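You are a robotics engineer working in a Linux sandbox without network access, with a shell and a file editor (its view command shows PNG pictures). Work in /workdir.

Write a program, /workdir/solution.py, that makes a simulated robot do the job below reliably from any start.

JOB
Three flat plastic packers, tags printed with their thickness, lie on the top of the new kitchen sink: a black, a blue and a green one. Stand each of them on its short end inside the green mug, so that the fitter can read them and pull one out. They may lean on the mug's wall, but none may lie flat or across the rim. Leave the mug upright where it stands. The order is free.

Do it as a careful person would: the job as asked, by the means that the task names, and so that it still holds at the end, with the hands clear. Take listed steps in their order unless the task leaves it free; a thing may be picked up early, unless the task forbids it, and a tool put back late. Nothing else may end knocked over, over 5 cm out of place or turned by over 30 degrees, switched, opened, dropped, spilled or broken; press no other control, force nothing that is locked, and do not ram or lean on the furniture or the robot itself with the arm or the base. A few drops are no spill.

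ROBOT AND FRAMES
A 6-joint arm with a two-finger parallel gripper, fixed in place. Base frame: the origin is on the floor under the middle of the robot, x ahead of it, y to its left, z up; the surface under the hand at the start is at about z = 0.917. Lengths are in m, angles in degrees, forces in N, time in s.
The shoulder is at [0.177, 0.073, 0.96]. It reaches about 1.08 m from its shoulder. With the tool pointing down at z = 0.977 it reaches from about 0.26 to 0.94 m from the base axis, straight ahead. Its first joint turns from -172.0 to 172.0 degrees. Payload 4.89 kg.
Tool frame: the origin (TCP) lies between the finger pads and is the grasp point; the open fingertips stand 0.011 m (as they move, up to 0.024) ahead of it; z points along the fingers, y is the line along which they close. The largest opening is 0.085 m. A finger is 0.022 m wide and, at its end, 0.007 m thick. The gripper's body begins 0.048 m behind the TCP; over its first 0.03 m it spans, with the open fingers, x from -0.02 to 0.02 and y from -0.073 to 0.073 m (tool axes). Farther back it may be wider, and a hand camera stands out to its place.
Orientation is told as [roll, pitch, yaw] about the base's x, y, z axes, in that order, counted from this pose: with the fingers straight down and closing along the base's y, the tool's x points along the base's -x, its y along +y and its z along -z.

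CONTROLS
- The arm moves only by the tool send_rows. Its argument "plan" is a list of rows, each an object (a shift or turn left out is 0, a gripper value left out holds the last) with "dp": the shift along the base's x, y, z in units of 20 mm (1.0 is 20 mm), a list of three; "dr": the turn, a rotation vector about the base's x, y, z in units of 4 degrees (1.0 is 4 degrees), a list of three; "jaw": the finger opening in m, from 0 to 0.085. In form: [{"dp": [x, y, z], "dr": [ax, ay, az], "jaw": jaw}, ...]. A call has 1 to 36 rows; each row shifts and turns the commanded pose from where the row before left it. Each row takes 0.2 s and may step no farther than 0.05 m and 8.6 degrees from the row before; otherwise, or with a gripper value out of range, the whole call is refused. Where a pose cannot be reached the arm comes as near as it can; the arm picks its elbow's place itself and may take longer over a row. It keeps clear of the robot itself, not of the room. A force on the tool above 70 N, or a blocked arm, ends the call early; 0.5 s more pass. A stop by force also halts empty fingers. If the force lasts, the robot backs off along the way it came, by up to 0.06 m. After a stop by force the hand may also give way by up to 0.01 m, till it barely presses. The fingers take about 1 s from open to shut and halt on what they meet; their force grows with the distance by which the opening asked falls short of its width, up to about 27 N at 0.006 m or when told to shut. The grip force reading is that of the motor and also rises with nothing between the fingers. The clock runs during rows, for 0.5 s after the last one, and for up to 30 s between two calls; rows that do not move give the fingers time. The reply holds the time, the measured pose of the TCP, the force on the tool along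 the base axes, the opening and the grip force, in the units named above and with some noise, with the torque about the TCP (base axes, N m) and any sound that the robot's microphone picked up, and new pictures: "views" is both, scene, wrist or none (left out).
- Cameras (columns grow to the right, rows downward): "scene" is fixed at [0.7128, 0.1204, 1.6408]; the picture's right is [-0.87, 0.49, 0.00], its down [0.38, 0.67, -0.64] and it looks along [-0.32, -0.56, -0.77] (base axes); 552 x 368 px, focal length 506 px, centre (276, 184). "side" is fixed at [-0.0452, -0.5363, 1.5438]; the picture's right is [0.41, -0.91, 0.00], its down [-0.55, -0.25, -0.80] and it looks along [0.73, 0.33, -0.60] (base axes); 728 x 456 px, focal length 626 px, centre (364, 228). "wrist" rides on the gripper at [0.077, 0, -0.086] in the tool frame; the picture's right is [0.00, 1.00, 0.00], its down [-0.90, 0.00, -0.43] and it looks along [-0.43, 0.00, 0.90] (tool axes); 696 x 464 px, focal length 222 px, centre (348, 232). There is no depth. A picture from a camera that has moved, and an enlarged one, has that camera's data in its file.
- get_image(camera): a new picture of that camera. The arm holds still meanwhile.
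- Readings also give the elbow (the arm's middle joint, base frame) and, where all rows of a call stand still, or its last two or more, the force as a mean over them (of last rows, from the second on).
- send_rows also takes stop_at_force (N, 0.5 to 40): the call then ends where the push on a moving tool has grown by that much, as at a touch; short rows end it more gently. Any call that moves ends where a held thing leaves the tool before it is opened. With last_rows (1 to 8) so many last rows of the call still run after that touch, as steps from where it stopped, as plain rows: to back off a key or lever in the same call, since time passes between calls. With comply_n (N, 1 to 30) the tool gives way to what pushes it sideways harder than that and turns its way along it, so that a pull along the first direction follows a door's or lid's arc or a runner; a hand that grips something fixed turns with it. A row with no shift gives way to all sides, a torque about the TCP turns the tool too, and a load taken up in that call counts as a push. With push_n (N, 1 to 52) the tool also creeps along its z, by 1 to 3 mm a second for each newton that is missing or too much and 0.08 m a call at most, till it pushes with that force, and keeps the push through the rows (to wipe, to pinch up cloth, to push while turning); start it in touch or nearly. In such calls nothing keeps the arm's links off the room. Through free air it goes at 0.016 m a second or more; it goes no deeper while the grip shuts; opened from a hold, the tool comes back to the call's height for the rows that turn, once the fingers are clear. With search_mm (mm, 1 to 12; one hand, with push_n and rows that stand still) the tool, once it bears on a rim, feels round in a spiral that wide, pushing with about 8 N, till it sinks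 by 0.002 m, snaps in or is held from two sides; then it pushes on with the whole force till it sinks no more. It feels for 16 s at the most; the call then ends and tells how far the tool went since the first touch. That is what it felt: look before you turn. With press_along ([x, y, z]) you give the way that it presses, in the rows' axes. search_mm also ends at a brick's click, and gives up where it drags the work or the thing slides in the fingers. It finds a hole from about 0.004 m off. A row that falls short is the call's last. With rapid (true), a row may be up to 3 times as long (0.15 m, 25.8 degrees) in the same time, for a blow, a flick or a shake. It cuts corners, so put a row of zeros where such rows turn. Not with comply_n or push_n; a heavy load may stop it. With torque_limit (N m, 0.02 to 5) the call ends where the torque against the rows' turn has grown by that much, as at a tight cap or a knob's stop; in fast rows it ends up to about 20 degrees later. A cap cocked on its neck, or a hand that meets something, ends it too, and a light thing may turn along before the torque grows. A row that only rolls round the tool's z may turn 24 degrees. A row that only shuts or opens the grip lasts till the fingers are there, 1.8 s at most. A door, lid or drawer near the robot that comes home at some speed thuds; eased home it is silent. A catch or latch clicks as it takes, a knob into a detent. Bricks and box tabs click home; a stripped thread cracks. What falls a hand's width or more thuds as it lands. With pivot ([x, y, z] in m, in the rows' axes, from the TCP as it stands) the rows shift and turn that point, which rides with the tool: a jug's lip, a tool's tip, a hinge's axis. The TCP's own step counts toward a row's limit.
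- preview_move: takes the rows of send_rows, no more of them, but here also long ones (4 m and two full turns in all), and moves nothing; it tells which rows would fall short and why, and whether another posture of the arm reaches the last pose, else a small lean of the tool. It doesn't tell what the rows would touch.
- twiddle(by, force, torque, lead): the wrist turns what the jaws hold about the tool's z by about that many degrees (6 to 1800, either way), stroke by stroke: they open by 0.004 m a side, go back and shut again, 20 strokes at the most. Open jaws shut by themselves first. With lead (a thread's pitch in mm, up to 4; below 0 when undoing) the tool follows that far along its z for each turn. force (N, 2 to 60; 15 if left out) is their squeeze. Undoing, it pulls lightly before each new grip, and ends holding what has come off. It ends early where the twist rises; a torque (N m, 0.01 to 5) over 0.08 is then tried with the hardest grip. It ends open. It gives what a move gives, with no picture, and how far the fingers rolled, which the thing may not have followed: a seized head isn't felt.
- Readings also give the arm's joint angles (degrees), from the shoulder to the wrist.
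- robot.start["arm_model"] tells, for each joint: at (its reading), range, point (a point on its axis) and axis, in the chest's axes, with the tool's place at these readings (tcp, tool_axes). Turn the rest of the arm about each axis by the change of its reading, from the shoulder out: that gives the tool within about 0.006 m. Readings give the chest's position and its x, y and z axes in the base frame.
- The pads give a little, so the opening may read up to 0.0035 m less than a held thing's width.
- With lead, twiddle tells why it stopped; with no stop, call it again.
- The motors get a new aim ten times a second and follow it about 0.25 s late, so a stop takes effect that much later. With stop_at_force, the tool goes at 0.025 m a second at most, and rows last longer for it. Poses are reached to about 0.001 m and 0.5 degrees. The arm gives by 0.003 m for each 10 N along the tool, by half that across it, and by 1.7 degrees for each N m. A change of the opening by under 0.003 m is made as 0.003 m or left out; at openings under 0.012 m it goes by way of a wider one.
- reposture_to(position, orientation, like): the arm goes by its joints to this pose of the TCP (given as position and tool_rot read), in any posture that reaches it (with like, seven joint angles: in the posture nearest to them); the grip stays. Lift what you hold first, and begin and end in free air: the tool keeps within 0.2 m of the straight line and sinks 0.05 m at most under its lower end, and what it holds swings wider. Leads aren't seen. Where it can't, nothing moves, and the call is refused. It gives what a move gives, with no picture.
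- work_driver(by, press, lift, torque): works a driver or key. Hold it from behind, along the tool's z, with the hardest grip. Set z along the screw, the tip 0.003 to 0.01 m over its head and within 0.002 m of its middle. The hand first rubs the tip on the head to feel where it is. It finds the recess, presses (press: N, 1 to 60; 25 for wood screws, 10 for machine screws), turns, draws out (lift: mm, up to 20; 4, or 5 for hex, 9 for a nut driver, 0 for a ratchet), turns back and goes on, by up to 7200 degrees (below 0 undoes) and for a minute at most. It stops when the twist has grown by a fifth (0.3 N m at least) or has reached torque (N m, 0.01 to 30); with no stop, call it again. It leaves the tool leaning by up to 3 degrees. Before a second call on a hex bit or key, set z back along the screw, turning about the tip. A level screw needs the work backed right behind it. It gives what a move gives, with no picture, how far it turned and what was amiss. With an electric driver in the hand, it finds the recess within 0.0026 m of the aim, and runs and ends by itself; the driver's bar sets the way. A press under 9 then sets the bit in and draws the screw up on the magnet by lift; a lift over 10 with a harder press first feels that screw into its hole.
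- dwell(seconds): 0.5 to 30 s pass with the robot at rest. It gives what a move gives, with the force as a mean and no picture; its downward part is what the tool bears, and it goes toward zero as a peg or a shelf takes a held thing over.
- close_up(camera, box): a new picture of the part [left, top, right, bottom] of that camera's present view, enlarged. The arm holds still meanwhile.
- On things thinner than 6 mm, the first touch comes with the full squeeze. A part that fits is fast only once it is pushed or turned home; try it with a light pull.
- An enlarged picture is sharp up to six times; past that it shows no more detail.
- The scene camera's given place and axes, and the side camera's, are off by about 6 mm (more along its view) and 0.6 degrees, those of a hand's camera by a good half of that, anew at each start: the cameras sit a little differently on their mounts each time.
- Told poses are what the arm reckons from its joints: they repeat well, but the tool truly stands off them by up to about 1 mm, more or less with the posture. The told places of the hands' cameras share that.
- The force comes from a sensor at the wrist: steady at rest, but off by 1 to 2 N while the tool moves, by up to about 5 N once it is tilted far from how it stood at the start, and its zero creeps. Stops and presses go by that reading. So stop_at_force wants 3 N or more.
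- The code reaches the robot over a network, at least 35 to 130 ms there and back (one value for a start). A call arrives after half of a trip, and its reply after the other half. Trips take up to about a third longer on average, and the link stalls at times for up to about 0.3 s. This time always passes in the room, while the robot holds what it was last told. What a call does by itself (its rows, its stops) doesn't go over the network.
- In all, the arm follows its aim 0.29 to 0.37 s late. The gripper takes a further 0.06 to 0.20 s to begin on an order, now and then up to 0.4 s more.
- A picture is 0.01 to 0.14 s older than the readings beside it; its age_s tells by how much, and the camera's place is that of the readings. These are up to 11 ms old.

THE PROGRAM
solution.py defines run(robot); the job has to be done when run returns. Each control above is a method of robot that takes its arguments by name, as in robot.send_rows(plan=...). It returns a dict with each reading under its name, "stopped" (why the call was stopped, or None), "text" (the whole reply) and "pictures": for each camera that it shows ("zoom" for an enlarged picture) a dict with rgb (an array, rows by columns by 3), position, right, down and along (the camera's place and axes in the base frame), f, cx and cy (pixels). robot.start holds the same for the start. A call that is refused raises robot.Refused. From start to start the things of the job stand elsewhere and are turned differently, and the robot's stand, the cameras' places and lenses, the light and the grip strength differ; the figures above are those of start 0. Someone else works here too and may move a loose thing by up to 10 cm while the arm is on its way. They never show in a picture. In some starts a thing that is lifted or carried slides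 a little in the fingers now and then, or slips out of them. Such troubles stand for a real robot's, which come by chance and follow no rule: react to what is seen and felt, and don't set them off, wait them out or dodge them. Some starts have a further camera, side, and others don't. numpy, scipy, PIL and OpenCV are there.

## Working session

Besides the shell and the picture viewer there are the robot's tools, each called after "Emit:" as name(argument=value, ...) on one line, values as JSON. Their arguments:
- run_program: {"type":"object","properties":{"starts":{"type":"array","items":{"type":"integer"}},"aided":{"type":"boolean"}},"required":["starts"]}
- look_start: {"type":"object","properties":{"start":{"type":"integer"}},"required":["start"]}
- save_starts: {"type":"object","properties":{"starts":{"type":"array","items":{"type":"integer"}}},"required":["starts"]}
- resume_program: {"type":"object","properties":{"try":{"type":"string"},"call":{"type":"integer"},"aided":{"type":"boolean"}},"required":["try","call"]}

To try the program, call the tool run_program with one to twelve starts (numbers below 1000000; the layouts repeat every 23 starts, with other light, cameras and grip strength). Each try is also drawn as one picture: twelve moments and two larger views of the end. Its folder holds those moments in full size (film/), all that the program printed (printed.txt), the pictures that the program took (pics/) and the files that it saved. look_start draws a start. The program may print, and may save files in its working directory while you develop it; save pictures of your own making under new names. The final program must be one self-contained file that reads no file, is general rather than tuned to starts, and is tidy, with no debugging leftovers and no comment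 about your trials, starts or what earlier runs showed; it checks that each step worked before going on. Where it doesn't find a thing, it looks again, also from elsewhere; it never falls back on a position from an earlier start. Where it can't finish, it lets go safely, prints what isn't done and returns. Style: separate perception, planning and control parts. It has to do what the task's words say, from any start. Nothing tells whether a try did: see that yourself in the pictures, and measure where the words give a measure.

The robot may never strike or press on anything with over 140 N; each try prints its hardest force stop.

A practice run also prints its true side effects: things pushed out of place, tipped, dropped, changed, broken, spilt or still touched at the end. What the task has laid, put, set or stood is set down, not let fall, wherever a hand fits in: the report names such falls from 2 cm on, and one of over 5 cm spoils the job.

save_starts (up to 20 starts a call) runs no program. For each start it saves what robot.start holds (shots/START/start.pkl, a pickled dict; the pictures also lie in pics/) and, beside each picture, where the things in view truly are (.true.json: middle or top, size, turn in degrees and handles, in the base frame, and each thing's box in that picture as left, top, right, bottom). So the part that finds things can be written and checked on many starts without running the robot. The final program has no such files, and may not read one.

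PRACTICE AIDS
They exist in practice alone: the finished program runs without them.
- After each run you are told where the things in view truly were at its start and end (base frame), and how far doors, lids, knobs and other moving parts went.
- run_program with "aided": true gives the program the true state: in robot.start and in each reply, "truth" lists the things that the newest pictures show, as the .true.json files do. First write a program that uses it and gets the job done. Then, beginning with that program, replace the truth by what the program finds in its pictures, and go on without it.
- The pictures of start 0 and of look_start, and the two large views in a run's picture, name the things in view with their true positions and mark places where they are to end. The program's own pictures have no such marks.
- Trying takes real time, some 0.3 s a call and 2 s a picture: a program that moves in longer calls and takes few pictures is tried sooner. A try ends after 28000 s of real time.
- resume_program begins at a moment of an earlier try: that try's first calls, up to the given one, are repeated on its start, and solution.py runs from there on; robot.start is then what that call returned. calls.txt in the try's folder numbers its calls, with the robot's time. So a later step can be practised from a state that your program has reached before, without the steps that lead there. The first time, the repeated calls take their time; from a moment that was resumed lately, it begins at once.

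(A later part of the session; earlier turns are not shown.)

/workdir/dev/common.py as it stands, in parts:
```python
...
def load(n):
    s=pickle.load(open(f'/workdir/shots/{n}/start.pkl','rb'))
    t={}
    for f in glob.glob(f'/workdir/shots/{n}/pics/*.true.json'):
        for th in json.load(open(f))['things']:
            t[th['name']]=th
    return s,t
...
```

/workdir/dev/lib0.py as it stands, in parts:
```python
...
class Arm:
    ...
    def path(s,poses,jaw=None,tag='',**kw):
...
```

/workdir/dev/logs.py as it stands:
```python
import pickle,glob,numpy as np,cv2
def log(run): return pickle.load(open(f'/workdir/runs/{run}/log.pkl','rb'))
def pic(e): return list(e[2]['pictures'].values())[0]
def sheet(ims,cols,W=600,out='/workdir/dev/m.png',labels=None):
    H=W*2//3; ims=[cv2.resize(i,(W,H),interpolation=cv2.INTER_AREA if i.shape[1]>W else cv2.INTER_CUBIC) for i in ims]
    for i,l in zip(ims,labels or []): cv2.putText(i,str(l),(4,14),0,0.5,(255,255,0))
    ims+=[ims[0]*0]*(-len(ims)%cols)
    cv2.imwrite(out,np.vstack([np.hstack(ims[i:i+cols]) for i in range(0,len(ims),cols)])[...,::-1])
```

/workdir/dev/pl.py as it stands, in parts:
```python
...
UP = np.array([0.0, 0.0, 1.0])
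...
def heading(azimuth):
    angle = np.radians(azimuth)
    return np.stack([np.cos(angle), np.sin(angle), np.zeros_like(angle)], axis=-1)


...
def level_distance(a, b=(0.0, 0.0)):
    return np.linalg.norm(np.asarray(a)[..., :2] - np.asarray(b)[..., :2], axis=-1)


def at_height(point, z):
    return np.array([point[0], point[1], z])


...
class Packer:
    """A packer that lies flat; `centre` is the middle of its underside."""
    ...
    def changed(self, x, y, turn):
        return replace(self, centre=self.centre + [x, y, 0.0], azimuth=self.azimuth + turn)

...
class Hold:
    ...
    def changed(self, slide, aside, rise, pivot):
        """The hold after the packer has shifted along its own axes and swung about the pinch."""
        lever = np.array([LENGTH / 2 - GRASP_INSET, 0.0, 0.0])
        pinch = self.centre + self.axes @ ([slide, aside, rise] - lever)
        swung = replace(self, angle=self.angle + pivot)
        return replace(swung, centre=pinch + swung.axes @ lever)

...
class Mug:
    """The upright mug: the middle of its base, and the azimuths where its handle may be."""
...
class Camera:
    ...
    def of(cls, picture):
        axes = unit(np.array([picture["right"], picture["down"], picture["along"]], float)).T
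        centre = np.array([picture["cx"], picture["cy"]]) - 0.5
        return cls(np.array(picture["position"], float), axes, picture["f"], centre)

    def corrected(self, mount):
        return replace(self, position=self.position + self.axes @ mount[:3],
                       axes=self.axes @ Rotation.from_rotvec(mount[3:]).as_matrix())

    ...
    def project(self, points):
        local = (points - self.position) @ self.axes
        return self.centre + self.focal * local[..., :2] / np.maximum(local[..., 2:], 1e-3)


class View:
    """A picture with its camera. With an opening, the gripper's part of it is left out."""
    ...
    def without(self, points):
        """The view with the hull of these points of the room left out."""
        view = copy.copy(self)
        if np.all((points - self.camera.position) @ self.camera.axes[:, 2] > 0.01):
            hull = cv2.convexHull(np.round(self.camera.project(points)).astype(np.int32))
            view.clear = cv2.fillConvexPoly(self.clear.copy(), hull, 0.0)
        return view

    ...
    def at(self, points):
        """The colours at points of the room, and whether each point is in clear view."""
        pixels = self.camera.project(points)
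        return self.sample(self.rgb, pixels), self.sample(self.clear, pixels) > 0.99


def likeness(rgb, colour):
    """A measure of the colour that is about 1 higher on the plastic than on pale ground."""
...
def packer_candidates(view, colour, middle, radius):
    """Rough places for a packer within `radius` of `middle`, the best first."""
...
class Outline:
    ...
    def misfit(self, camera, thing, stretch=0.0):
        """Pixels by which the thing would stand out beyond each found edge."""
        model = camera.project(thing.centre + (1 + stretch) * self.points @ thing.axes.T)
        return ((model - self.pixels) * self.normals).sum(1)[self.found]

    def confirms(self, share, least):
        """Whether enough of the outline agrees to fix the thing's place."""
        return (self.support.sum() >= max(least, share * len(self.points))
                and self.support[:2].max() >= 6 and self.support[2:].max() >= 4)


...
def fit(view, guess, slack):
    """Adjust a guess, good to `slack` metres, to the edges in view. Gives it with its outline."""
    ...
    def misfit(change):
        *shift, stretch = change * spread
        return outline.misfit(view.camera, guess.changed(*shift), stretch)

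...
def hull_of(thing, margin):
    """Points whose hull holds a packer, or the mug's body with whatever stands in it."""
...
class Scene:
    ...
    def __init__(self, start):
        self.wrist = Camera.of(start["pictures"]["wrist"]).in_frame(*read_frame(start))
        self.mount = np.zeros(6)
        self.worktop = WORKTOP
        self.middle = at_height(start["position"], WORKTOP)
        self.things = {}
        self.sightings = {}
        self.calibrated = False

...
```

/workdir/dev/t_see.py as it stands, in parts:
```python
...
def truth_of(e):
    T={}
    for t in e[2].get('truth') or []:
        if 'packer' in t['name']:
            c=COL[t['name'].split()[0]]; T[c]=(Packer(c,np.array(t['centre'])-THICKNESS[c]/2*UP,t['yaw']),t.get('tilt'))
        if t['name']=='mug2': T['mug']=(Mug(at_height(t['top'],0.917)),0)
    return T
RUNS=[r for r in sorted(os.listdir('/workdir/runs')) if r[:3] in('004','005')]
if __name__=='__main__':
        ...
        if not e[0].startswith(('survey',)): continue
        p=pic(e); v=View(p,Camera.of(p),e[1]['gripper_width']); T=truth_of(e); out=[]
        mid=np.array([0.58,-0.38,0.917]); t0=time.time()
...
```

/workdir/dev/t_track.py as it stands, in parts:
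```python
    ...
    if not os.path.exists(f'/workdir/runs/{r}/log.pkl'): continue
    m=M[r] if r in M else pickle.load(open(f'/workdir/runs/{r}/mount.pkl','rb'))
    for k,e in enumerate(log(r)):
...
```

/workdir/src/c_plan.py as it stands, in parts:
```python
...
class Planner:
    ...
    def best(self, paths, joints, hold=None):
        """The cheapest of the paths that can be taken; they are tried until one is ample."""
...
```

View /workdir/dev/m.png

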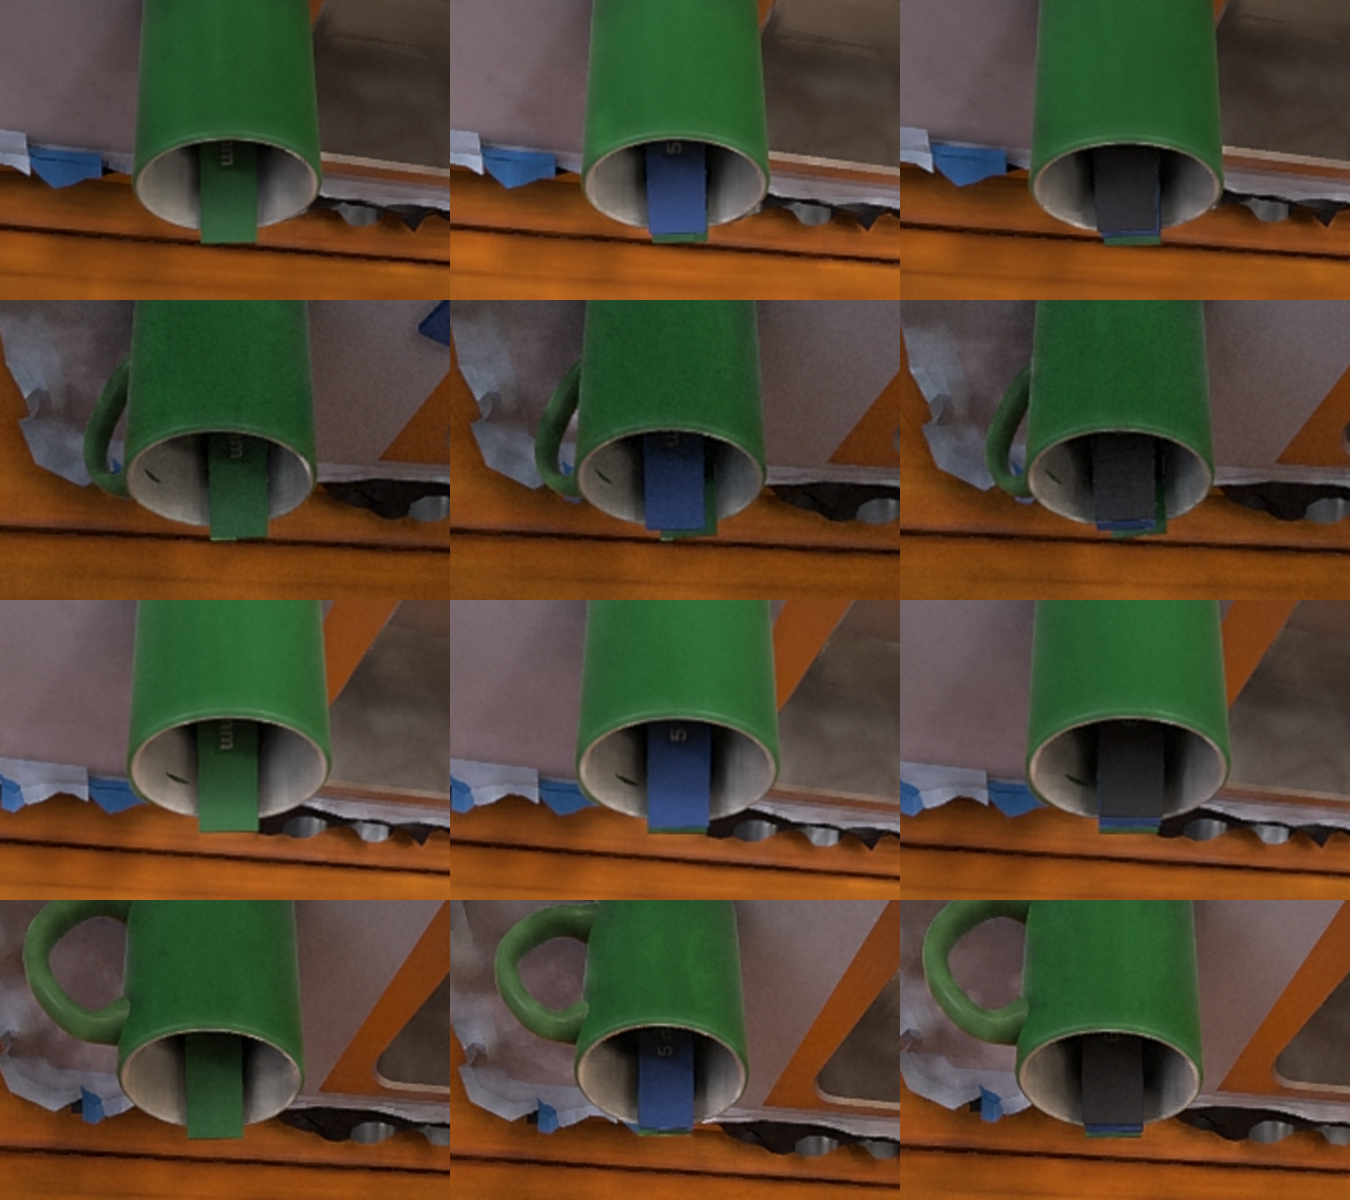

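```bash
cd /workdir && cat > dev/t_x.py <<'E'
import sys; sys.path.insert(0,'/workdir/dev')
from t_see import *
np.set_printoptions(suppress=True,linewidth=200)
R={}
for r in sorted(os.listdir('/workdir/runs')):
    if r[:3] not in('006','007'): continue
    L=log(r); m=pickle.load(open(f'/workdir/runs/{r}/mount.pkl','rb')); mug=None
    for e in L:
        mug=truth_of(e).get('mug',[mug])[0]
        if 'wrist' not in e[2]['pictures'] or mug is None: continue
        v=View(pic(e),Camera.of(pic(e)).corrected(m),e[1]['gripper_width'])
        try: f,ol=fit(v,mug.changed(0.001,0.001),0.005)
        except Exception as x: print('ERR',x); continue
        if not ol.confirms(0.6,20): continue
        d=v.camera.position-mug.centre
        R.setdefault(e[0][-28:]+('H' if 'carry' in e[0] and d[2]<0.2 else ''),[]).append((level_distance(f.centre,mug.centre)*1e3,level_distance(d),d[2],*ol.support))
for k,v in R.items():
    v=np.array(v); print(k,len(v),'err',np.percentile(v[:,0],[50,90,100]).round(1),'d',np.percentile(v[:,1],[0,50,100]).round(2),'z',np.percentile(v[:,2],[0,50,100]).round(2),np.median(v[:,3:],0))
E
python3 dev/t_x.py; grep -h -A3 "pick dwell" runs/007*/log.txt | cut -c1-120 | awk '{print $2,$3,$6,$7,$8,$(NF-5),$(NF-4),$(NF-3),$(NF-1)}' | grep -v "^ *$" | paste - - - - | awk '{print $5,$8,"|",$14,$17,"|",$32,$35,$36}' | head -50
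```

```text
rvey/overview/look_from/look 2 err [1.9 2.8 3. ] d [0.39 0.41 0.43] z [0.24 0.24 0.24] [11.5 12.  14.  14. ]
survey/look_from/look 21 err [1.4 3.  3.4] d [0.14 0.23 0.37] z [0.22 0.24 0.24] [10.  8.  9. 14.]
carry/check_hold 8 err [1.9 2.1 2.2] d [0.14 0.14 0.15] z [0.2  0.2  0.22] [11.5 12.  14.   0. ]
stand/seen_in_mug 36 err [1.3 1.7 2. ] d [0.15 0.16 0.17] z [0.18 0.19 0.21] [11.5 12.  14.  10. ]
pick/still_there/look 28 err [1.4 2.7 3.3] d [0.15 0.17 0.25] z [0.14 0.17 0.18] [ 7.   7.5  0.  14. ]
sing/overview/look_from/look 30 err [2.6 4.5 5.1] d [0.36 0.44 0.52] z [0.24 0.24 0.25] [12. 12. 14. 14.]
pick/check_hold 16 err [1.4 2.7 2.9] d [0.15 0.18 0.25] z [0.16 0.17 0.17] [ 7.   7.5  0.  14. ]
overview/look_from/look 11 err [3.1 4.4 4.7] d [0.36 0.42 0.48] z [0.24 0.24 0.25] [12. 12. 14. 14.]
carry/check_holdH 43 err [1.5 4.1 7.4] d [0.13 0.15 0.38] z [0.1  0.19 0.2 ] [11. 11. 14.  0.]
slide_aside/still_there/look 2 err [2.6 3.  3.1] d [0.18 0.18 0.18] z [0.15 0.15 0.15] [ 8.  3.  4. 14.]
/find_missing/look_from/look 4 err [4.2 4.6 4.8] d [0.18 0.45 0.45] z [0.24 0.28 0.28] [10.  5.  0. 14.]
t_for_missing/look_from/look 2 err [1.2 1.3 1.4] d [0.19 0.19 0.19] z [0.18 0.19 0.19] [11.5 11.  12.5 14. ]
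ount_for_missing/seen_in_mug 1 err [0.7 0.7 0.7] d [0.19 0.19 0.19] z [0.18 0.18 0.18] [11. 11. 14. 14.]
0.9415] 0.9] | 0.9427] 0.8] | 0.9428] 0.8] 0.028awk: cmd. line:1: (FILENAME=- FNR=5) fatal: attempt to access field -4
```

```bash
cd /workdir && grep -n "picture\|SEE\|>>>" runs/007_start14/log.txt | sed -n 45,100p | cut -c1-200
```

```text
118:90 account_for_missing/find_missing/overview/look_from/look picture 21
119:      SEE mug[ 0.7004 -0.5187] e3.6; blue[ 0.6067 -0.3511]135.8 e4.8; black:LOST
120:91 account_for_missing/find_missing picture 22
122:93 account_for_missing/find_missing/look_from/look picture 23
123:      SEE mug[ 0.6997 -0.5185] e4.2; blue[ 0.6092 -0.351 ]137.5 e6.9; black:LOST
124:94 account_for_missing/find_missing picture 24
126:96 account_for_missing/find_missing/look_from/look picture 25
127:      SEE mug(old)[ 0.6997 -0.5185] e4.2; blue[ 0.606  -0.3502]137.0 e3.7; black:LOST
128:97 account_for_missing/find_missing picture 26
130:99 account_for_missing/find_missing/look_from/look picture 27
131:      SEE mug(old)[ 0.6997 -0.5185] e4.2; blue[ 0.6057 -0.3483]137.1 e2.7; black:LOST
132:100 account_for_missing/find_missing picture 28
135:103 account_for_missing/find_missing/look_from/look picture 29
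136:      SEE mug(old)[ 0.6997 -0.5185] e4.2; blue[ 0.6059 -0.3495]136.8 e3.2; black[ 0.3797 -0.3692]124.4 e218.5
138:105 pick/still_there/look picture 30
139:      SEE mug(old)[ 0.6997 -0.5185] e4.2; blue[ 0.6053 -0.3442]141.4 e4.4; black:LOST
140:>>> Setback with the black packer: it is not where it was
143:108 account_for_missing/find_missing/overview/look_from/look picture 31
144:      SEE mug[ 0.7005 -0.5188] e3.6; blue[ 0.6067 -0.3511]136.4 e4.8; black:LOST
145:109 account_for_missing/find_missing picture 32
147:111 account_for_missing/find_missing/look_from/look picture 33
148:      SEE mug[ 0.6996 -0.5185] e4.2; blue[ 0.6092 -0.351 ]137.4 e6.9; black:LOST
149:112 account_for_missing/find_missing picture 34
151:114 account_for_missing/find_missing/look_from/look picture 35
152:      SEE mug(old)[ 0.6996 -0.5185] e4.2; blue[ 0.6063 -0.3502]137.2 e3.9; black:LOST
153:115 account_for_missing/find_missing picture 36
155:117 account_for_missing/find_missing/look_from/look picture 37
156:      SEE mug(old)[ 0.6996 -0.5185] e4.2; blue[ 0.606  -0.3485]137.1 e3.0; black:LOST
157:118 account_for_missing/find_missing picture 38
160:121 account_for_missing/find_missing/look_from/look picture 39
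161:      SEE mug(old)[ 0.6996 -0.5185] e4.2; blue[ 0.6052 -0.3494]136.9 e2.6; black:LOST
162:122 account_for_missing/find_missing picture 40
164:124 slide_aside/still_there/look picture 41
165:      SEE mug(old)[ 0.6996 -0.5185] e4.2; blue[ 0.6016 -0.3504]134.3 e2.8; black:LOST
171:130 account_for_missing/find_missing/overview/look_from/look picture 42
172:      SEE mug[ 0.6999 -0.5184] e4.1; blue[ 0.5526 -0.3405]119.7 e2.7; black[ 0.5687 -0.391 ]36.8 e1.1
175:133 pick/still_there/look picture 43
176:      SEE mug(old)[ 0.6999 -0.5184] e4.1; blue[ 0.5511 -0.3403]118.9 e1.1; black[ 0.5688 -0.3915]36.6 e0.6
179:136 pick/still_there/look picture 44
180:      SEE mug(old)[ 0.6999 -0.5184] e4.1; blue[ 0.5513 -0.3402]118.5 e1.3; black[ 0.5685 -0.3911]36.7 e1.0
187:>>> Setback with the blue packer: it slipped out of the fingers
192:147 account_for_missing/find_missing/overview/look_from/look picture 45
193:      SEE mug[ 0.7004 -0.5186] e3.7; blue[ 0.5531 -0.3395]119.8 e2.6; black[ 0.5689 -0.3912]36.9 e0.8
196:150 pick/still_there/look picture 46
197:      SEE mug(old)[ 0.7004 -0.5186] e3.7; blue[ 0.5514 -0.3392]118.8 e1.3; black[ 0.5688 -0.3915]36.6 e0.6
200:153 pick/still_there/look picture 47
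201:      SEE mug(old)[ 0.7004 -0.5186] e3.7; blue[ 0.5515 -0.3393]118.5 e1.4; black[ 0.5685 -0.3913]36.6 e0.9
208:160 pick/check_hold picture 48
212:163 carry/check_hold picture 49
213:      SEE mug(old)[ 0.7004 -0.5186] e3.7
216:165 carry/check_hold picture 50
217:      SEE mug[ 0.7024 -0.5222] e0.4
226:173 stand/seen_in_mug picture 51
227:      SEE mug[ 0.7026 -0.522 ] e0.7
230:176 pick/still_there/look picture 52
231:      SEE mug[ 0.7008 -0.5196] e2.7; black[ 0.5691 -0.3919]36.1 e0.2
```

```bash
cd /workdir && cat > dev/t_x.py <<'E'
import sys,re; sys.path.insert(0,'/workdir/dev')
from t_see import *
np.set_printoptions(suppress=True,linewidth=200)
for r in sorted(os.listdir('/workdir/runs')):
    if r[:3] not in('006','007'): continue
    t=[l for l in open(f'/workdir/runs/{r}/log.txt') if re.match(r'\d',l)]; o=r[4:]
    g=lambda l:(float(re.findall(r'\[(.*?)\]',l)[0].split(',')[2]),float(re.findall(r'\[(.*?)\]',l)[2].split(',')[2]))
    for i,l in enumerate(t):
        if ' pick dwell' in l and 'pinch' in t[i+2]: o+=' | %s %.4f %.1f > %.4f %.1f'%('T' if 'stopped' in t[i-1] else '-',*g(l),*g(t[i+3]))
    print(o)
ims=[]
for r,i,p in (('007_start14',29,Packer('black',np.array([0.3797,-0.3692,0.917]),124.4)),('007_start5',27,Packer('black',np.array([1.0046,-0.4013,0.917]),49.5))):
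    e=log(r)[i]; m=pickle.load(open(f'/workdir/runs/{r}/mount.pkl','rb')); v=View(pic(e),Camera.of(pic(e)).corrected(m),0.085)
    f,ol=fit(v,p,0.003); print(ol.support,np.bincount(ol.parts),v.camera.position-f.centre)
    im=cv2.resize(pic(e)['rgb'],None,fx=2,fy=2,interpolation=cv2.INTER_CUBIC)
    for p,fo in zip(ol.pixels,ol.found): cv2.circle(im,tuple(np.round(p*2+.5).astype(int)),1,(255,0,0) if fo else (255,255,0),-1)
    ims.append(im)
sheet(ims,2,W=900)
E
python3 dev/t_x.py
```

```text
start0 | T 0.9421 0.8 > 0.9439 0.2 | T 0.9422 1.2 > 0.9432 0.5 | T 0.9422 -0.1 > 0.9432 -0.7
start6 | T 0.9415 -0.4 > 0.9427 -0.9 | T 0.9417 0.5 > 0.9426 0.5 | T 0.9421 1.6 > 0.9429 1.8
start1 | T 0.9415 0.9 > 0.9428 0.8 | T 0.9415 1.1 > 0.9432 0.7 | - 0.9412 6.1 > 0.9424 4.5
start10 | T 0.9420 1.0 > 0.9429 0.6 | T 0.9417 -0.9 > 0.9428 -0.1 | T 0.9416 -0.4 > 0.9429 -1.1
start11 | T 0.9421 0.6 > 0.9430 0.8 | T 0.9422 0.3 > 0.9430 -0.1 | T 0.9421 -0.1 > 0.9431 0.2 | T 0.9421 1.0 > 0.9430 0.6 | T 0.9422 0.2 > 0.9433 0.1 | T 0.9421 0.5 > 0.9433 -0.4
start14 | T 0.9420 -0.7 > 0.9432 -0.9 | T 0.9420 -0.3 > 0.9430 -0.5 | T 0.9421 -0.2 > 0.9430 0.0 | - 0.9417 6.0 > 0.9428 6.6 | T 0.9419 2.9 > 0.9431 2.7 | T 0.9421 2.5 > 0.9432 1.6 | T 0.9422 2.9 > 0.9428 2.3
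start15 | T 0.9424 -1.1 > 0.9436 -1.3 | T 0.9420 -1.8 > 0.9430 -1.7 | T 0.9425 -1.2 > 0.9434 -1.5
start20 | T 0.9422 2.0 > 0.9433 2.0 | T 0.9420 1.2 > 0.9431 0.5 | T 0.9421 1.0 > 0.9435 0.7
start5 | T 0.9415 0.7 > 0.9428 0.0 | - 0.9415 4.8 > 0.9422 3.9 | T 0.9416 1.1 > 0.9429 0.5
start7 | T 0.9419 2.1 > 0.9429 2.0 | T 0.9420 -1.7 > 0.9429 -2.7 | T 0.9417 2.1 > 0.9428 1.4
start8 | T 0.9416 0.1 > 0.9428 -0.4 | T 0.9417 0.8 > 0.9432 0.9 | - 0.9414 3.9 > 0.9423 2.7 | T 0.9420 0.6 > 0.9431 0.6 | T 0.9414 -0.2 > 0.9427 0.1 | T 0.9417 0.4 > 0.9428 0.2
start9 | T 0.9423 0.8 > 0.9433 -0.5 | T 0.9421 0.9 > 0.9433 0.1 | T 0.9425 0.6 > 0.9434 -0.6
[ 6 12  8  2] [12 16  8  4] [0.07433113 0.11425084 0.27573234]
[16 15  2  3] [16 16  8  8] [-0.48754222  0.0152867   0.18723957]
```

View /workdir/dev/m.png

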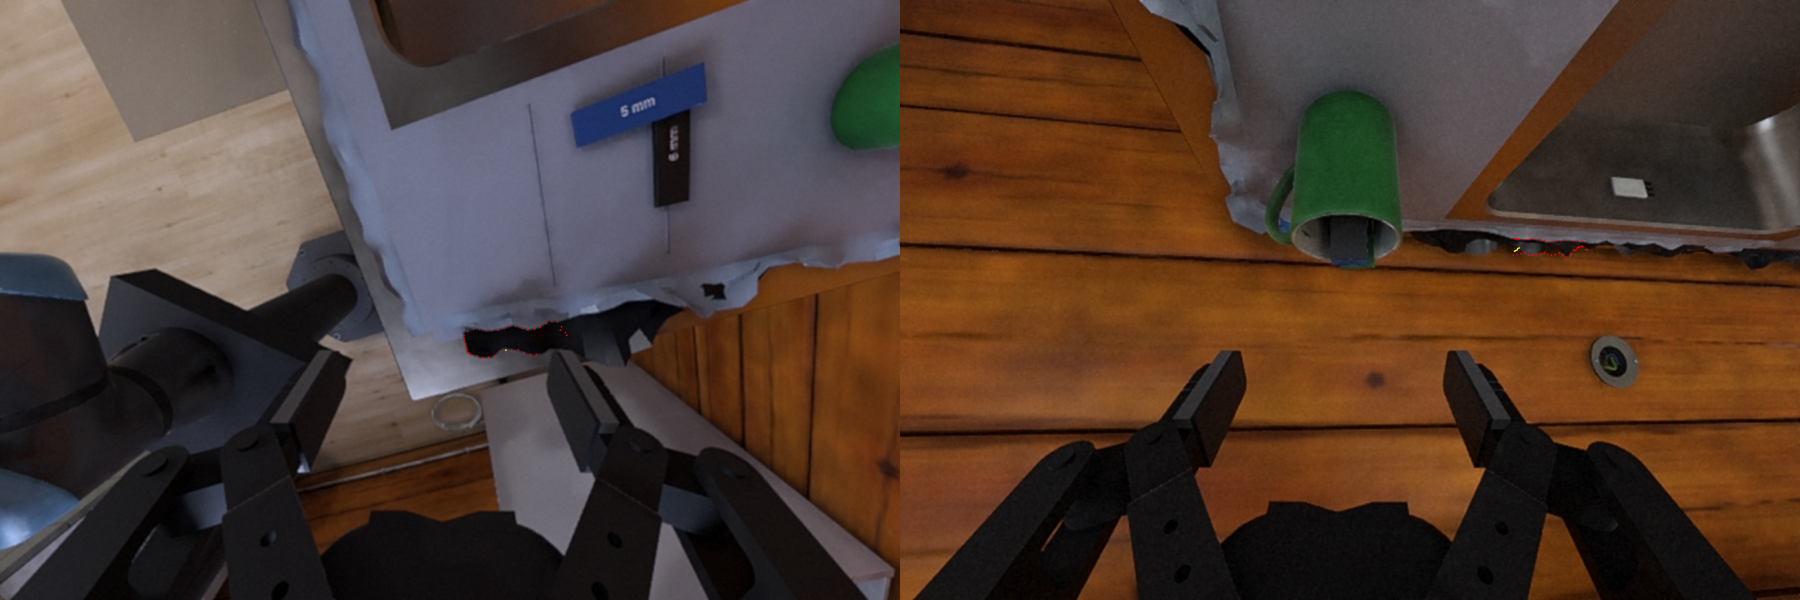

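```bash
cd /workdir && nproc && cat > dev/t_false.py <<'E'
import sys,re; sys.path.insert(0,'/workdir/dev')
from t_see import *
from multiprocessing import Pool
cv2.setNumThreads(1)
M=pickle.load(open('/workdir/dev/mounts.pkl','rb'))
def work(r):
    m=M[r] if r in M else pickle.load(open(f'/workdir/runs/{r}/mount.pkl','rb')); out=[]; T={}; mid=None
    for k,e in enumerate(log(r)):
        T.update(truth_of(e))
        if 'wrist' not in e[2]['pictures'] or 'mug' not in T: continue
        if mid is None: mid=np.mean([T[c][0].centre for c in T if c!='mug'],0)
        v=View(pic(e),Camera.of(pic(e)).corrected(m),e[1]['gripper_width']).without(hull_of(T['mug'][0],0.003))
        if 'check_hold' in e[0] or e[1]['grasp_force']>8: continue
        for c in ('black','blue','green'):
            for g in packer_candidates(v,c,mid,0.4):
                try: f,ol=fit(v,g,0.008)
                except Exception as x: print('ERR',r,k,x); continue
                if ol.support.sum()<20: continue
                err=level_distance(f.centre,T[c][0].centre) if c in T else 1
                mis=np.abs(ol.misfit(v.camera,f)); d=v.camera.position-f.centre
                out.append(dict(r=r,k=k,tag=e[0],c=c,true=err<0.008,err=err,sup=ol.support,n=np.bincount(ol.parts,minlength=4),mis=mis,el=np.degrees(np.arctan2(d[2],level_distance(d))),dist=np.linalg.norm(d),off=level_distance(f.centre,mid),f=f))
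    return out
if __name__=='__main__':
    runs=[r for r in sorted(os.listdir('/workdir/runs')) if os.path.exists(f'/workdir/runs/{r}/log.pkl')]
    R=sum(Pool(4).map(work,runs),[]); pickle.dump(R,open('/workdir/dev/false.pkl','wb'))
E
time OMP_NUM_THREADS=1 python3 dev/t_false.py
```

```text
2
real	6m30.743s
user	10m59.259s
sys	1m45.777s
```

```bash
cd /workdir && cat > dev/t_x.py <<'E'
import sys,re; sys.path.insert(0,'/workdir/dev')
from t_see import *
np.set_printoptions(suppress=True,linewidth=200)
R=pickle.load(open('dev/false.pkl','rb'))
for x in R:
    x['share']=x['sup'].sum()/x['n'].sum(); x['tight']=(x['mis']<0.8).sum()/x['n'].sum(); x['N']=x['sup'].sum()
    x['ok']=x['N']>=max(28,.72*x['n'].sum()) and x['sup'][:2].min()>=6 and x['sup'][2:].max()>=4
for c in ('black','blue','green'):
    t=[x for x in R if x['c']==c and x['true'] and x['ok'] and ('look_from' in x['tag'] or 'survey' in x['tag'])]
    print(c,len(t),*[(k,np.percentile([x[k] for x in t],[0,2,10,50,100]).round(2)) for k in('share','tight','el','dist','off')],sep='\n  ')
f=[x for x in R if not x['true'] and x['share']>0.62 and x['N']>=26]
for x in sorted(f,key=lambda x:-x['tight'])[:45]: print(x['r'],x['k'],x['tag'][-22:],x['c'],x['ok'],'err %.3f share %.2f tight %.2f el %.0f dist %.2f off %.2f'%tuple(x[k] for k in('err','share','tight','el','dist','off')),x['sup'],x['n'])
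E
python3 dev/t_x.py
```

```text
black
  110
  ('share', array([0.83, 0.9 , 1.  , 1.  , 1.  ]))
  ('tight', array([0.71, 0.79, 0.93, 1.  , 1.  ]))
  ('el', array([31.64, 35.52, 39.15, 49.76, 87.67]))
  ('dist', array([0.23, 0.23, 0.24, 0.32, 0.49]))
  ('off', array([0.01, 0.02, 0.03, 0.09, 0.18]))
blue
  146
  ('share', array([0.83, 0.88, 0.98, 1.  , 1.  ]))
  ('tight', array([0.27, 0.43, 0.86, 1.  , 1.  ]))
  ('el', array([34.51, 35.8 , 45.05, 60.23, 87.57]))
  ('dist', array([0.22, 0.22, 0.23, 0.28, 0.44]))
  ('off', array([0.01, 0.01, 0.03, 0.07, 0.11]))
green
  82
  ('share', array([0.92, 0.98, 1.  , 1.  , 1.  ]))
  ('tight', array([0.77, 0.91, 0.96, 1.  , 1.  ]))
  ('el', array([35.11, 44.15, 53.24, 65.21, 84.79]))
  ('dist', array([0.22, 0.23, 0.24, 0.26, 0.41]))
  ('off', array([0.02, 0.05, 0.05, 0.1 , 0.14]))
007_start7 17 pick/still_there/look black False err 0.344 share 0.82 tight 0.80 el 42 dist 0.26 off 0.22 [15 16  0  2] [16 16  0  8]
007_start9 10 pick/still_there/look black False err 0.214 share 0.79 tight 0.69 el 41 dist 0.26 off 0.21 [12 16  0  3] [15 16  0  8]
005_start3 11 hover blue black False err 0.235 share 0.67 tight 0.67 el 36 dist 0.31 off 0.21 [15 10  0  1] [15 16  0  8]
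005_start7 4 hover green black False err 0.341 share 0.67 tight 0.62 el 50 dist 0.22 off 0.21 [14 16  0  2] [16 16  8  8]
007_start15 23 verview/look_from/look blue False err 0.147 share 0.72 tight 0.61 el 24 dist 0.61 off 0.36 [ 8 10  8  0] [13 15  8  0]
007_start11 12 pick/still_there/look black False err 0.231 share 0.67 tight 0.60 el 34 dist 0.26 off 0.19 [14 15  1  2] [16 16  8  8]
007_start20 4 pick/still_there/look black False err 0.391 share 0.71 tight 0.60 el 45 dist 0.25 off 0.27 [16 10  0  8] [16 16  8  8]
005_start14 3 hover green black False err 0.256 share 0.65 tight 0.58 el 37 dist 0.28 off 0.20 [14 16  0  1] [16 16  8  8]
007_start14 37 missing/look_from/look black False err 0.025 share 0.67 tight 0.58 el 55 dist 0.34 off 0.09 [12 12  8  0] [16 16  8  8]
005_start7 0 survey black False err 0.149 share 0.67 tight 0.56 el 24 dist 0.62 off 0.33 [16  4  6  6] [16 16  8  8]
005_start10 0 survey black False err 0.240 share 0.67 tight 0.54 el 23 dist 0.65 off 0.38 [16  4  5  7] [16 16  8  8]
007_start14 27 missing/look_from/look black False err 0.025 share 0.67 tight 0.54 el 55 dist 0.34 off 0.09 [12 12  8  0] [16 16  8  8]
007_start14 33 missing/look_from/look black False err 0.199 share 0.71 tight 0.54 el 54 dist 0.34 off 0.13 [16 10  8  0] [16 16  8  8]
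007_start14 23 missing/look_from/look black False err 0.199 share 0.71 tight 0.52 el 54 dist 0.34 off 0.13 [16 10  8  0] [16 16  8  8]
007_start14 60 missing/look_from/look black False err 0.361 share 0.71 tight 0.52 el 54 dist 0.34 off 0.13 [16 10  8  0] [16 16  8  8]
007_start20 3 pick/still_there/look black False err 0.380 share 0.67 tight 0.50 el 44 dist 0.26 off 0.26 [15  9  0  8] [16 16  8  8]
007_start5 8 stand/seen_in_mug black True err 0.430 share 0.73 tight 0.48 el 21 dist 0.51 off 0.38 [15 12  7  1] [16 16  8  8]
007_start5 20 stand/seen_in_mug black True err 0.369 share 0.75 tight 0.48 el 22 dist 0.52 off 0.38 [15 13  8  0] [16 16  8  8]
007_start7 28 stand/seen_in_mug black False err 0.385 share 0.65 tight 0.48 el 20 dist 0.54 off 0.39 [15  8  6  2] [16 16  8  8]
005_start7 10 after green black False err 0.183 share 0.65 tight 0.46 el 21 dist 0.50 off 0.36 [16  6  6  3] [16 16  8  8]
007_start14 17 pick/still_there/look black False err 0.030 share 0.65 tight 0.46 el 68 dist 0.19 off 0.09 [12 11  8  0] [16 16  8  8]
007_start14 18 pick/still_there/look black False err 0.031 share 0.62 tight 0.46 el 64 dist 0.19 off 0.09 [11 11  8  0] [16 16  8  8]
007_start7 22 stand/seen_in_mug black False err 0.148 share 0.65 tight 0.46 el 24 dist 0.46 off 0.33 [16  5  4  6] [16 16  8  8]
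007_start14 62 missing/look_from/look black False err 0.357 share 0.67 tight 0.44 el 59 dist 0.32 off 0.15 [ 9 15  4  4] [16 16  8  8]
007_start5 27 missing/look_from/look black True err 0.345 share 0.73 tight 0.44 el 21 dist 0.51 off 0.36 [16 13  6  0] [16 16  8  8]
007_start7 28 stand/seen_in_mug black False err 0.343 share 0.69 tight 0.44 el 21 dist 0.50 off 0.36 [16  6  8  3] [16 16  8  8]
005_start7 10 after green black False err 0.225 share 0.62 tight 0.42 el 20 dist 0.54 off 0.40 [16 10  4  0] [16 16  8  8]
007_start14 25 missing/look_from/look black False err 0.217 share 0.69 tight 0.42 el 59 dist 0.32 off 0.15 [ 9 15  5  4] [16 16  8  8]
007_start14 35 missing/look_from/look black False err 0.216 share 0.65 tight 0.42 el 59 dist 0.32 off 0.15 [ 9 15  4  3] [16 16  8  8]
007_start5 14 stand/seen_in_mug black True err 0.432 share 0.73 tight 0.42 el 22 dist 0.51 off 0.38 [16 12  6  1] [16 16  8  8]
007_start14 29 missing/look_from/look black True err 0.219 share 0.74 tight 0.41 el 64 dist 0.31 off 0.15 [ 6 12  8  3] [11 16  8  4]
007_start7 22 stand/seen_in_mug black False err 0.219 share 0.71 tight 0.40 el 20 dist 0.54 off 0.39 [16 10  6  2] [16 16  8  8]
007_start5 27 missing/look_from/look black True err 0.367 share 0.75 tight 0.38 el 21 dist 0.53 off 0.38 [16 13  5  2] [16 16  8  8]
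007_start14 39 missing/look_from/look black False err 0.219 share 0.69 tight 0.36 el 64 dist 0.31 off 0.15 [ 5 11  8  3] [11 16  8  4]
005_start7 24 after black black False err 0.344 share 0.62 tight 0.35 el 22 dist 0.50 off 0.36 [16  4  7  3] [16 16  8  8]
007_start5 21 verview/look_from/look black False err 0.226 share 0.63 tight 0.35 el 36 dist 0.42 off 0.20 [ 4 14  3  6] [11 16  8  8]
005_start10 9 after green black False err 0.274 share 0.62 tight 0.33 el 25 dist 0.45 off 0.41 [15  6  6  3] [16 16  8  8]
005_start7 17 after blue black False err 0.183 share 0.62 tight 0.33 el 21 dist 0.50 off 0.36 [16  4  7  3] [16 16  8  8]
007_start5 27 missing/look_from/look black False err 0.282 share 0.69 tight 0.33 el 23 dist 0.47 off 0.32 [16  6  6  5] [16 16  8  8]
007_start5 14 stand/seen_in_mug black True err 0.401 share 0.75 tight 0.31 el 23 dist 0.49 off 0.35 [15 14  5  2] [16 16  8  8]
005_start7 24 after black black True err 0.394 share 0.73 tight 0.29 el 20 dist 0.54 off 0.40 [15 11  7  2] [16 16  8  8]
005_start7 24 after black black False err 0.303 share 0.65 tight 0.27 el 23 dist 0.48 off 0.35 [ 1 16  8  6] [16 16  8  8]
005_start12 16 after blue black False err 0.366 share 0.69 tight 0.26 el 32 dist 0.37 off 0.35 [14  7  5  1] [16 14  8  1]
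007_start11 22 pick/still_there/look black False err 0.237 share 0.62 tight 0.25 el 49 dist 0.24 off 0.20 [15 12  1  2] [16 16  8  8]
007_start7 14 stand/seen_in_mug black False err 0.183 share 0.65 tight 0.25 el 22 dist 0.51 off 0.36 [16  5  6  4] [16 16  8  8]
```

```bash
cd /workdir && cat > dev/t_x.py <<'E'
import sys,re; sys.path.insert(0,'/workdir/dev')
from t_see import *
ims=[]
for r in ('007_start11','007_start5','007_start14','007_start8','006_start0','007_start20'):
    m=pickle.load(open(f'/workdir/runs/{r}/mount.pkl','rb')); best=None
    for e in log(r):
        t=[t for t in e[2].get('truth') or [] if t['name']=='mug2']
        if not t or 'wrist' not in e[2]['pictures']: continue
        t=t[0]; c=Camera.of(pic(e)).corrected(m); ctr=at_height(t['top'],0.917); v=View(pic(e),c,e[1]['gripper_width'])
        sc=[(likeness(v.without(hull_of(Mug(ctr),0.002)).at(ctr+(0.046+0.028*np.cos(np.linspace(-1.5,1.5,15)))[:,None]*heading(a)+(0.053+0.028*np.sin(np.linspace(-1.5,1.5,15)))[:,None]*UP)[0],'green')*v.without(hull_of(Mug(ctr),0.002)).at(ctr+(0.046+0.028*np.cos(np.linspace(-1.5,1.5,15)))[:,None]*heading(a)+(0.053+0.028*np.sin(np.linspace(-1.5,1.5,15)))[:,None]*UP)[1]).sum() for a in np.arange(0,360,3.)]
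        s=max(sc)/np.linalg.norm(c.position-ctr)
        if best is None or s>best[0]: best=(s,e,c,ctr,3.*np.argmax(sc),t)
    s,e,c,ctr,a,t=best; print(r,a,{k:t[k] for k in t if k not in('box','name')})
    im=cv2.resize(pic(e)['rgb'],None,fx=4,fy=4,interpolation=cv2.INTER_CUBIC); th=np.linspace(-1.8,1.8,25)
    for p in c.project(ctr+(0.046+0.033*np.cos(th))[:,None]*heading(a)+(0.053+0.033*np.sin(th))[:,None]*UP): cv2.circle(im,tuple(np.round(p*4+1.5).astype(int)),2,(255,0,0),-1)
    u=(c.project(ctr+0.05*UP+0.04*heading(a))*4).astype(int); im=np.pad(im,((400,400),(400,400),(0,0)))
    ims.append(im[u[1]+200:u[1]+600,u[0]+100:u[0]+700])
sheet(ims,3,W=500)
E
python3 dev/t_x.py
```

```text
007_start11 213.0 {'top': [0.608, -0.438, 0.924], 'size': [0.051, 0.051], 'yaw': -151.0}
007_start5 255.0 {'top': [0.654, -0.515, 0.924], 'size': [0.051, 0.051], 'yaw': -102.0}
007_start14 57.0 {'top': [0.702, -0.522, 0.924], 'size': [0.051, 0.051], 'yaw': -26.0}
007_start8 246.0 {'top': [0.763, -0.501, 0.924], 'size': [0.051, 0.051], 'yaw': -111.0}
006_start0 30.0 {'top': [0.692, -0.462, 0.924], 'size': [0.051, 0.051], 'yaw': 30.0}
007_start20 60.0 {'top': [0.646, -0.519, 0.924], 'size': [0.051, 0.051], 'yaw': 60.0}
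```

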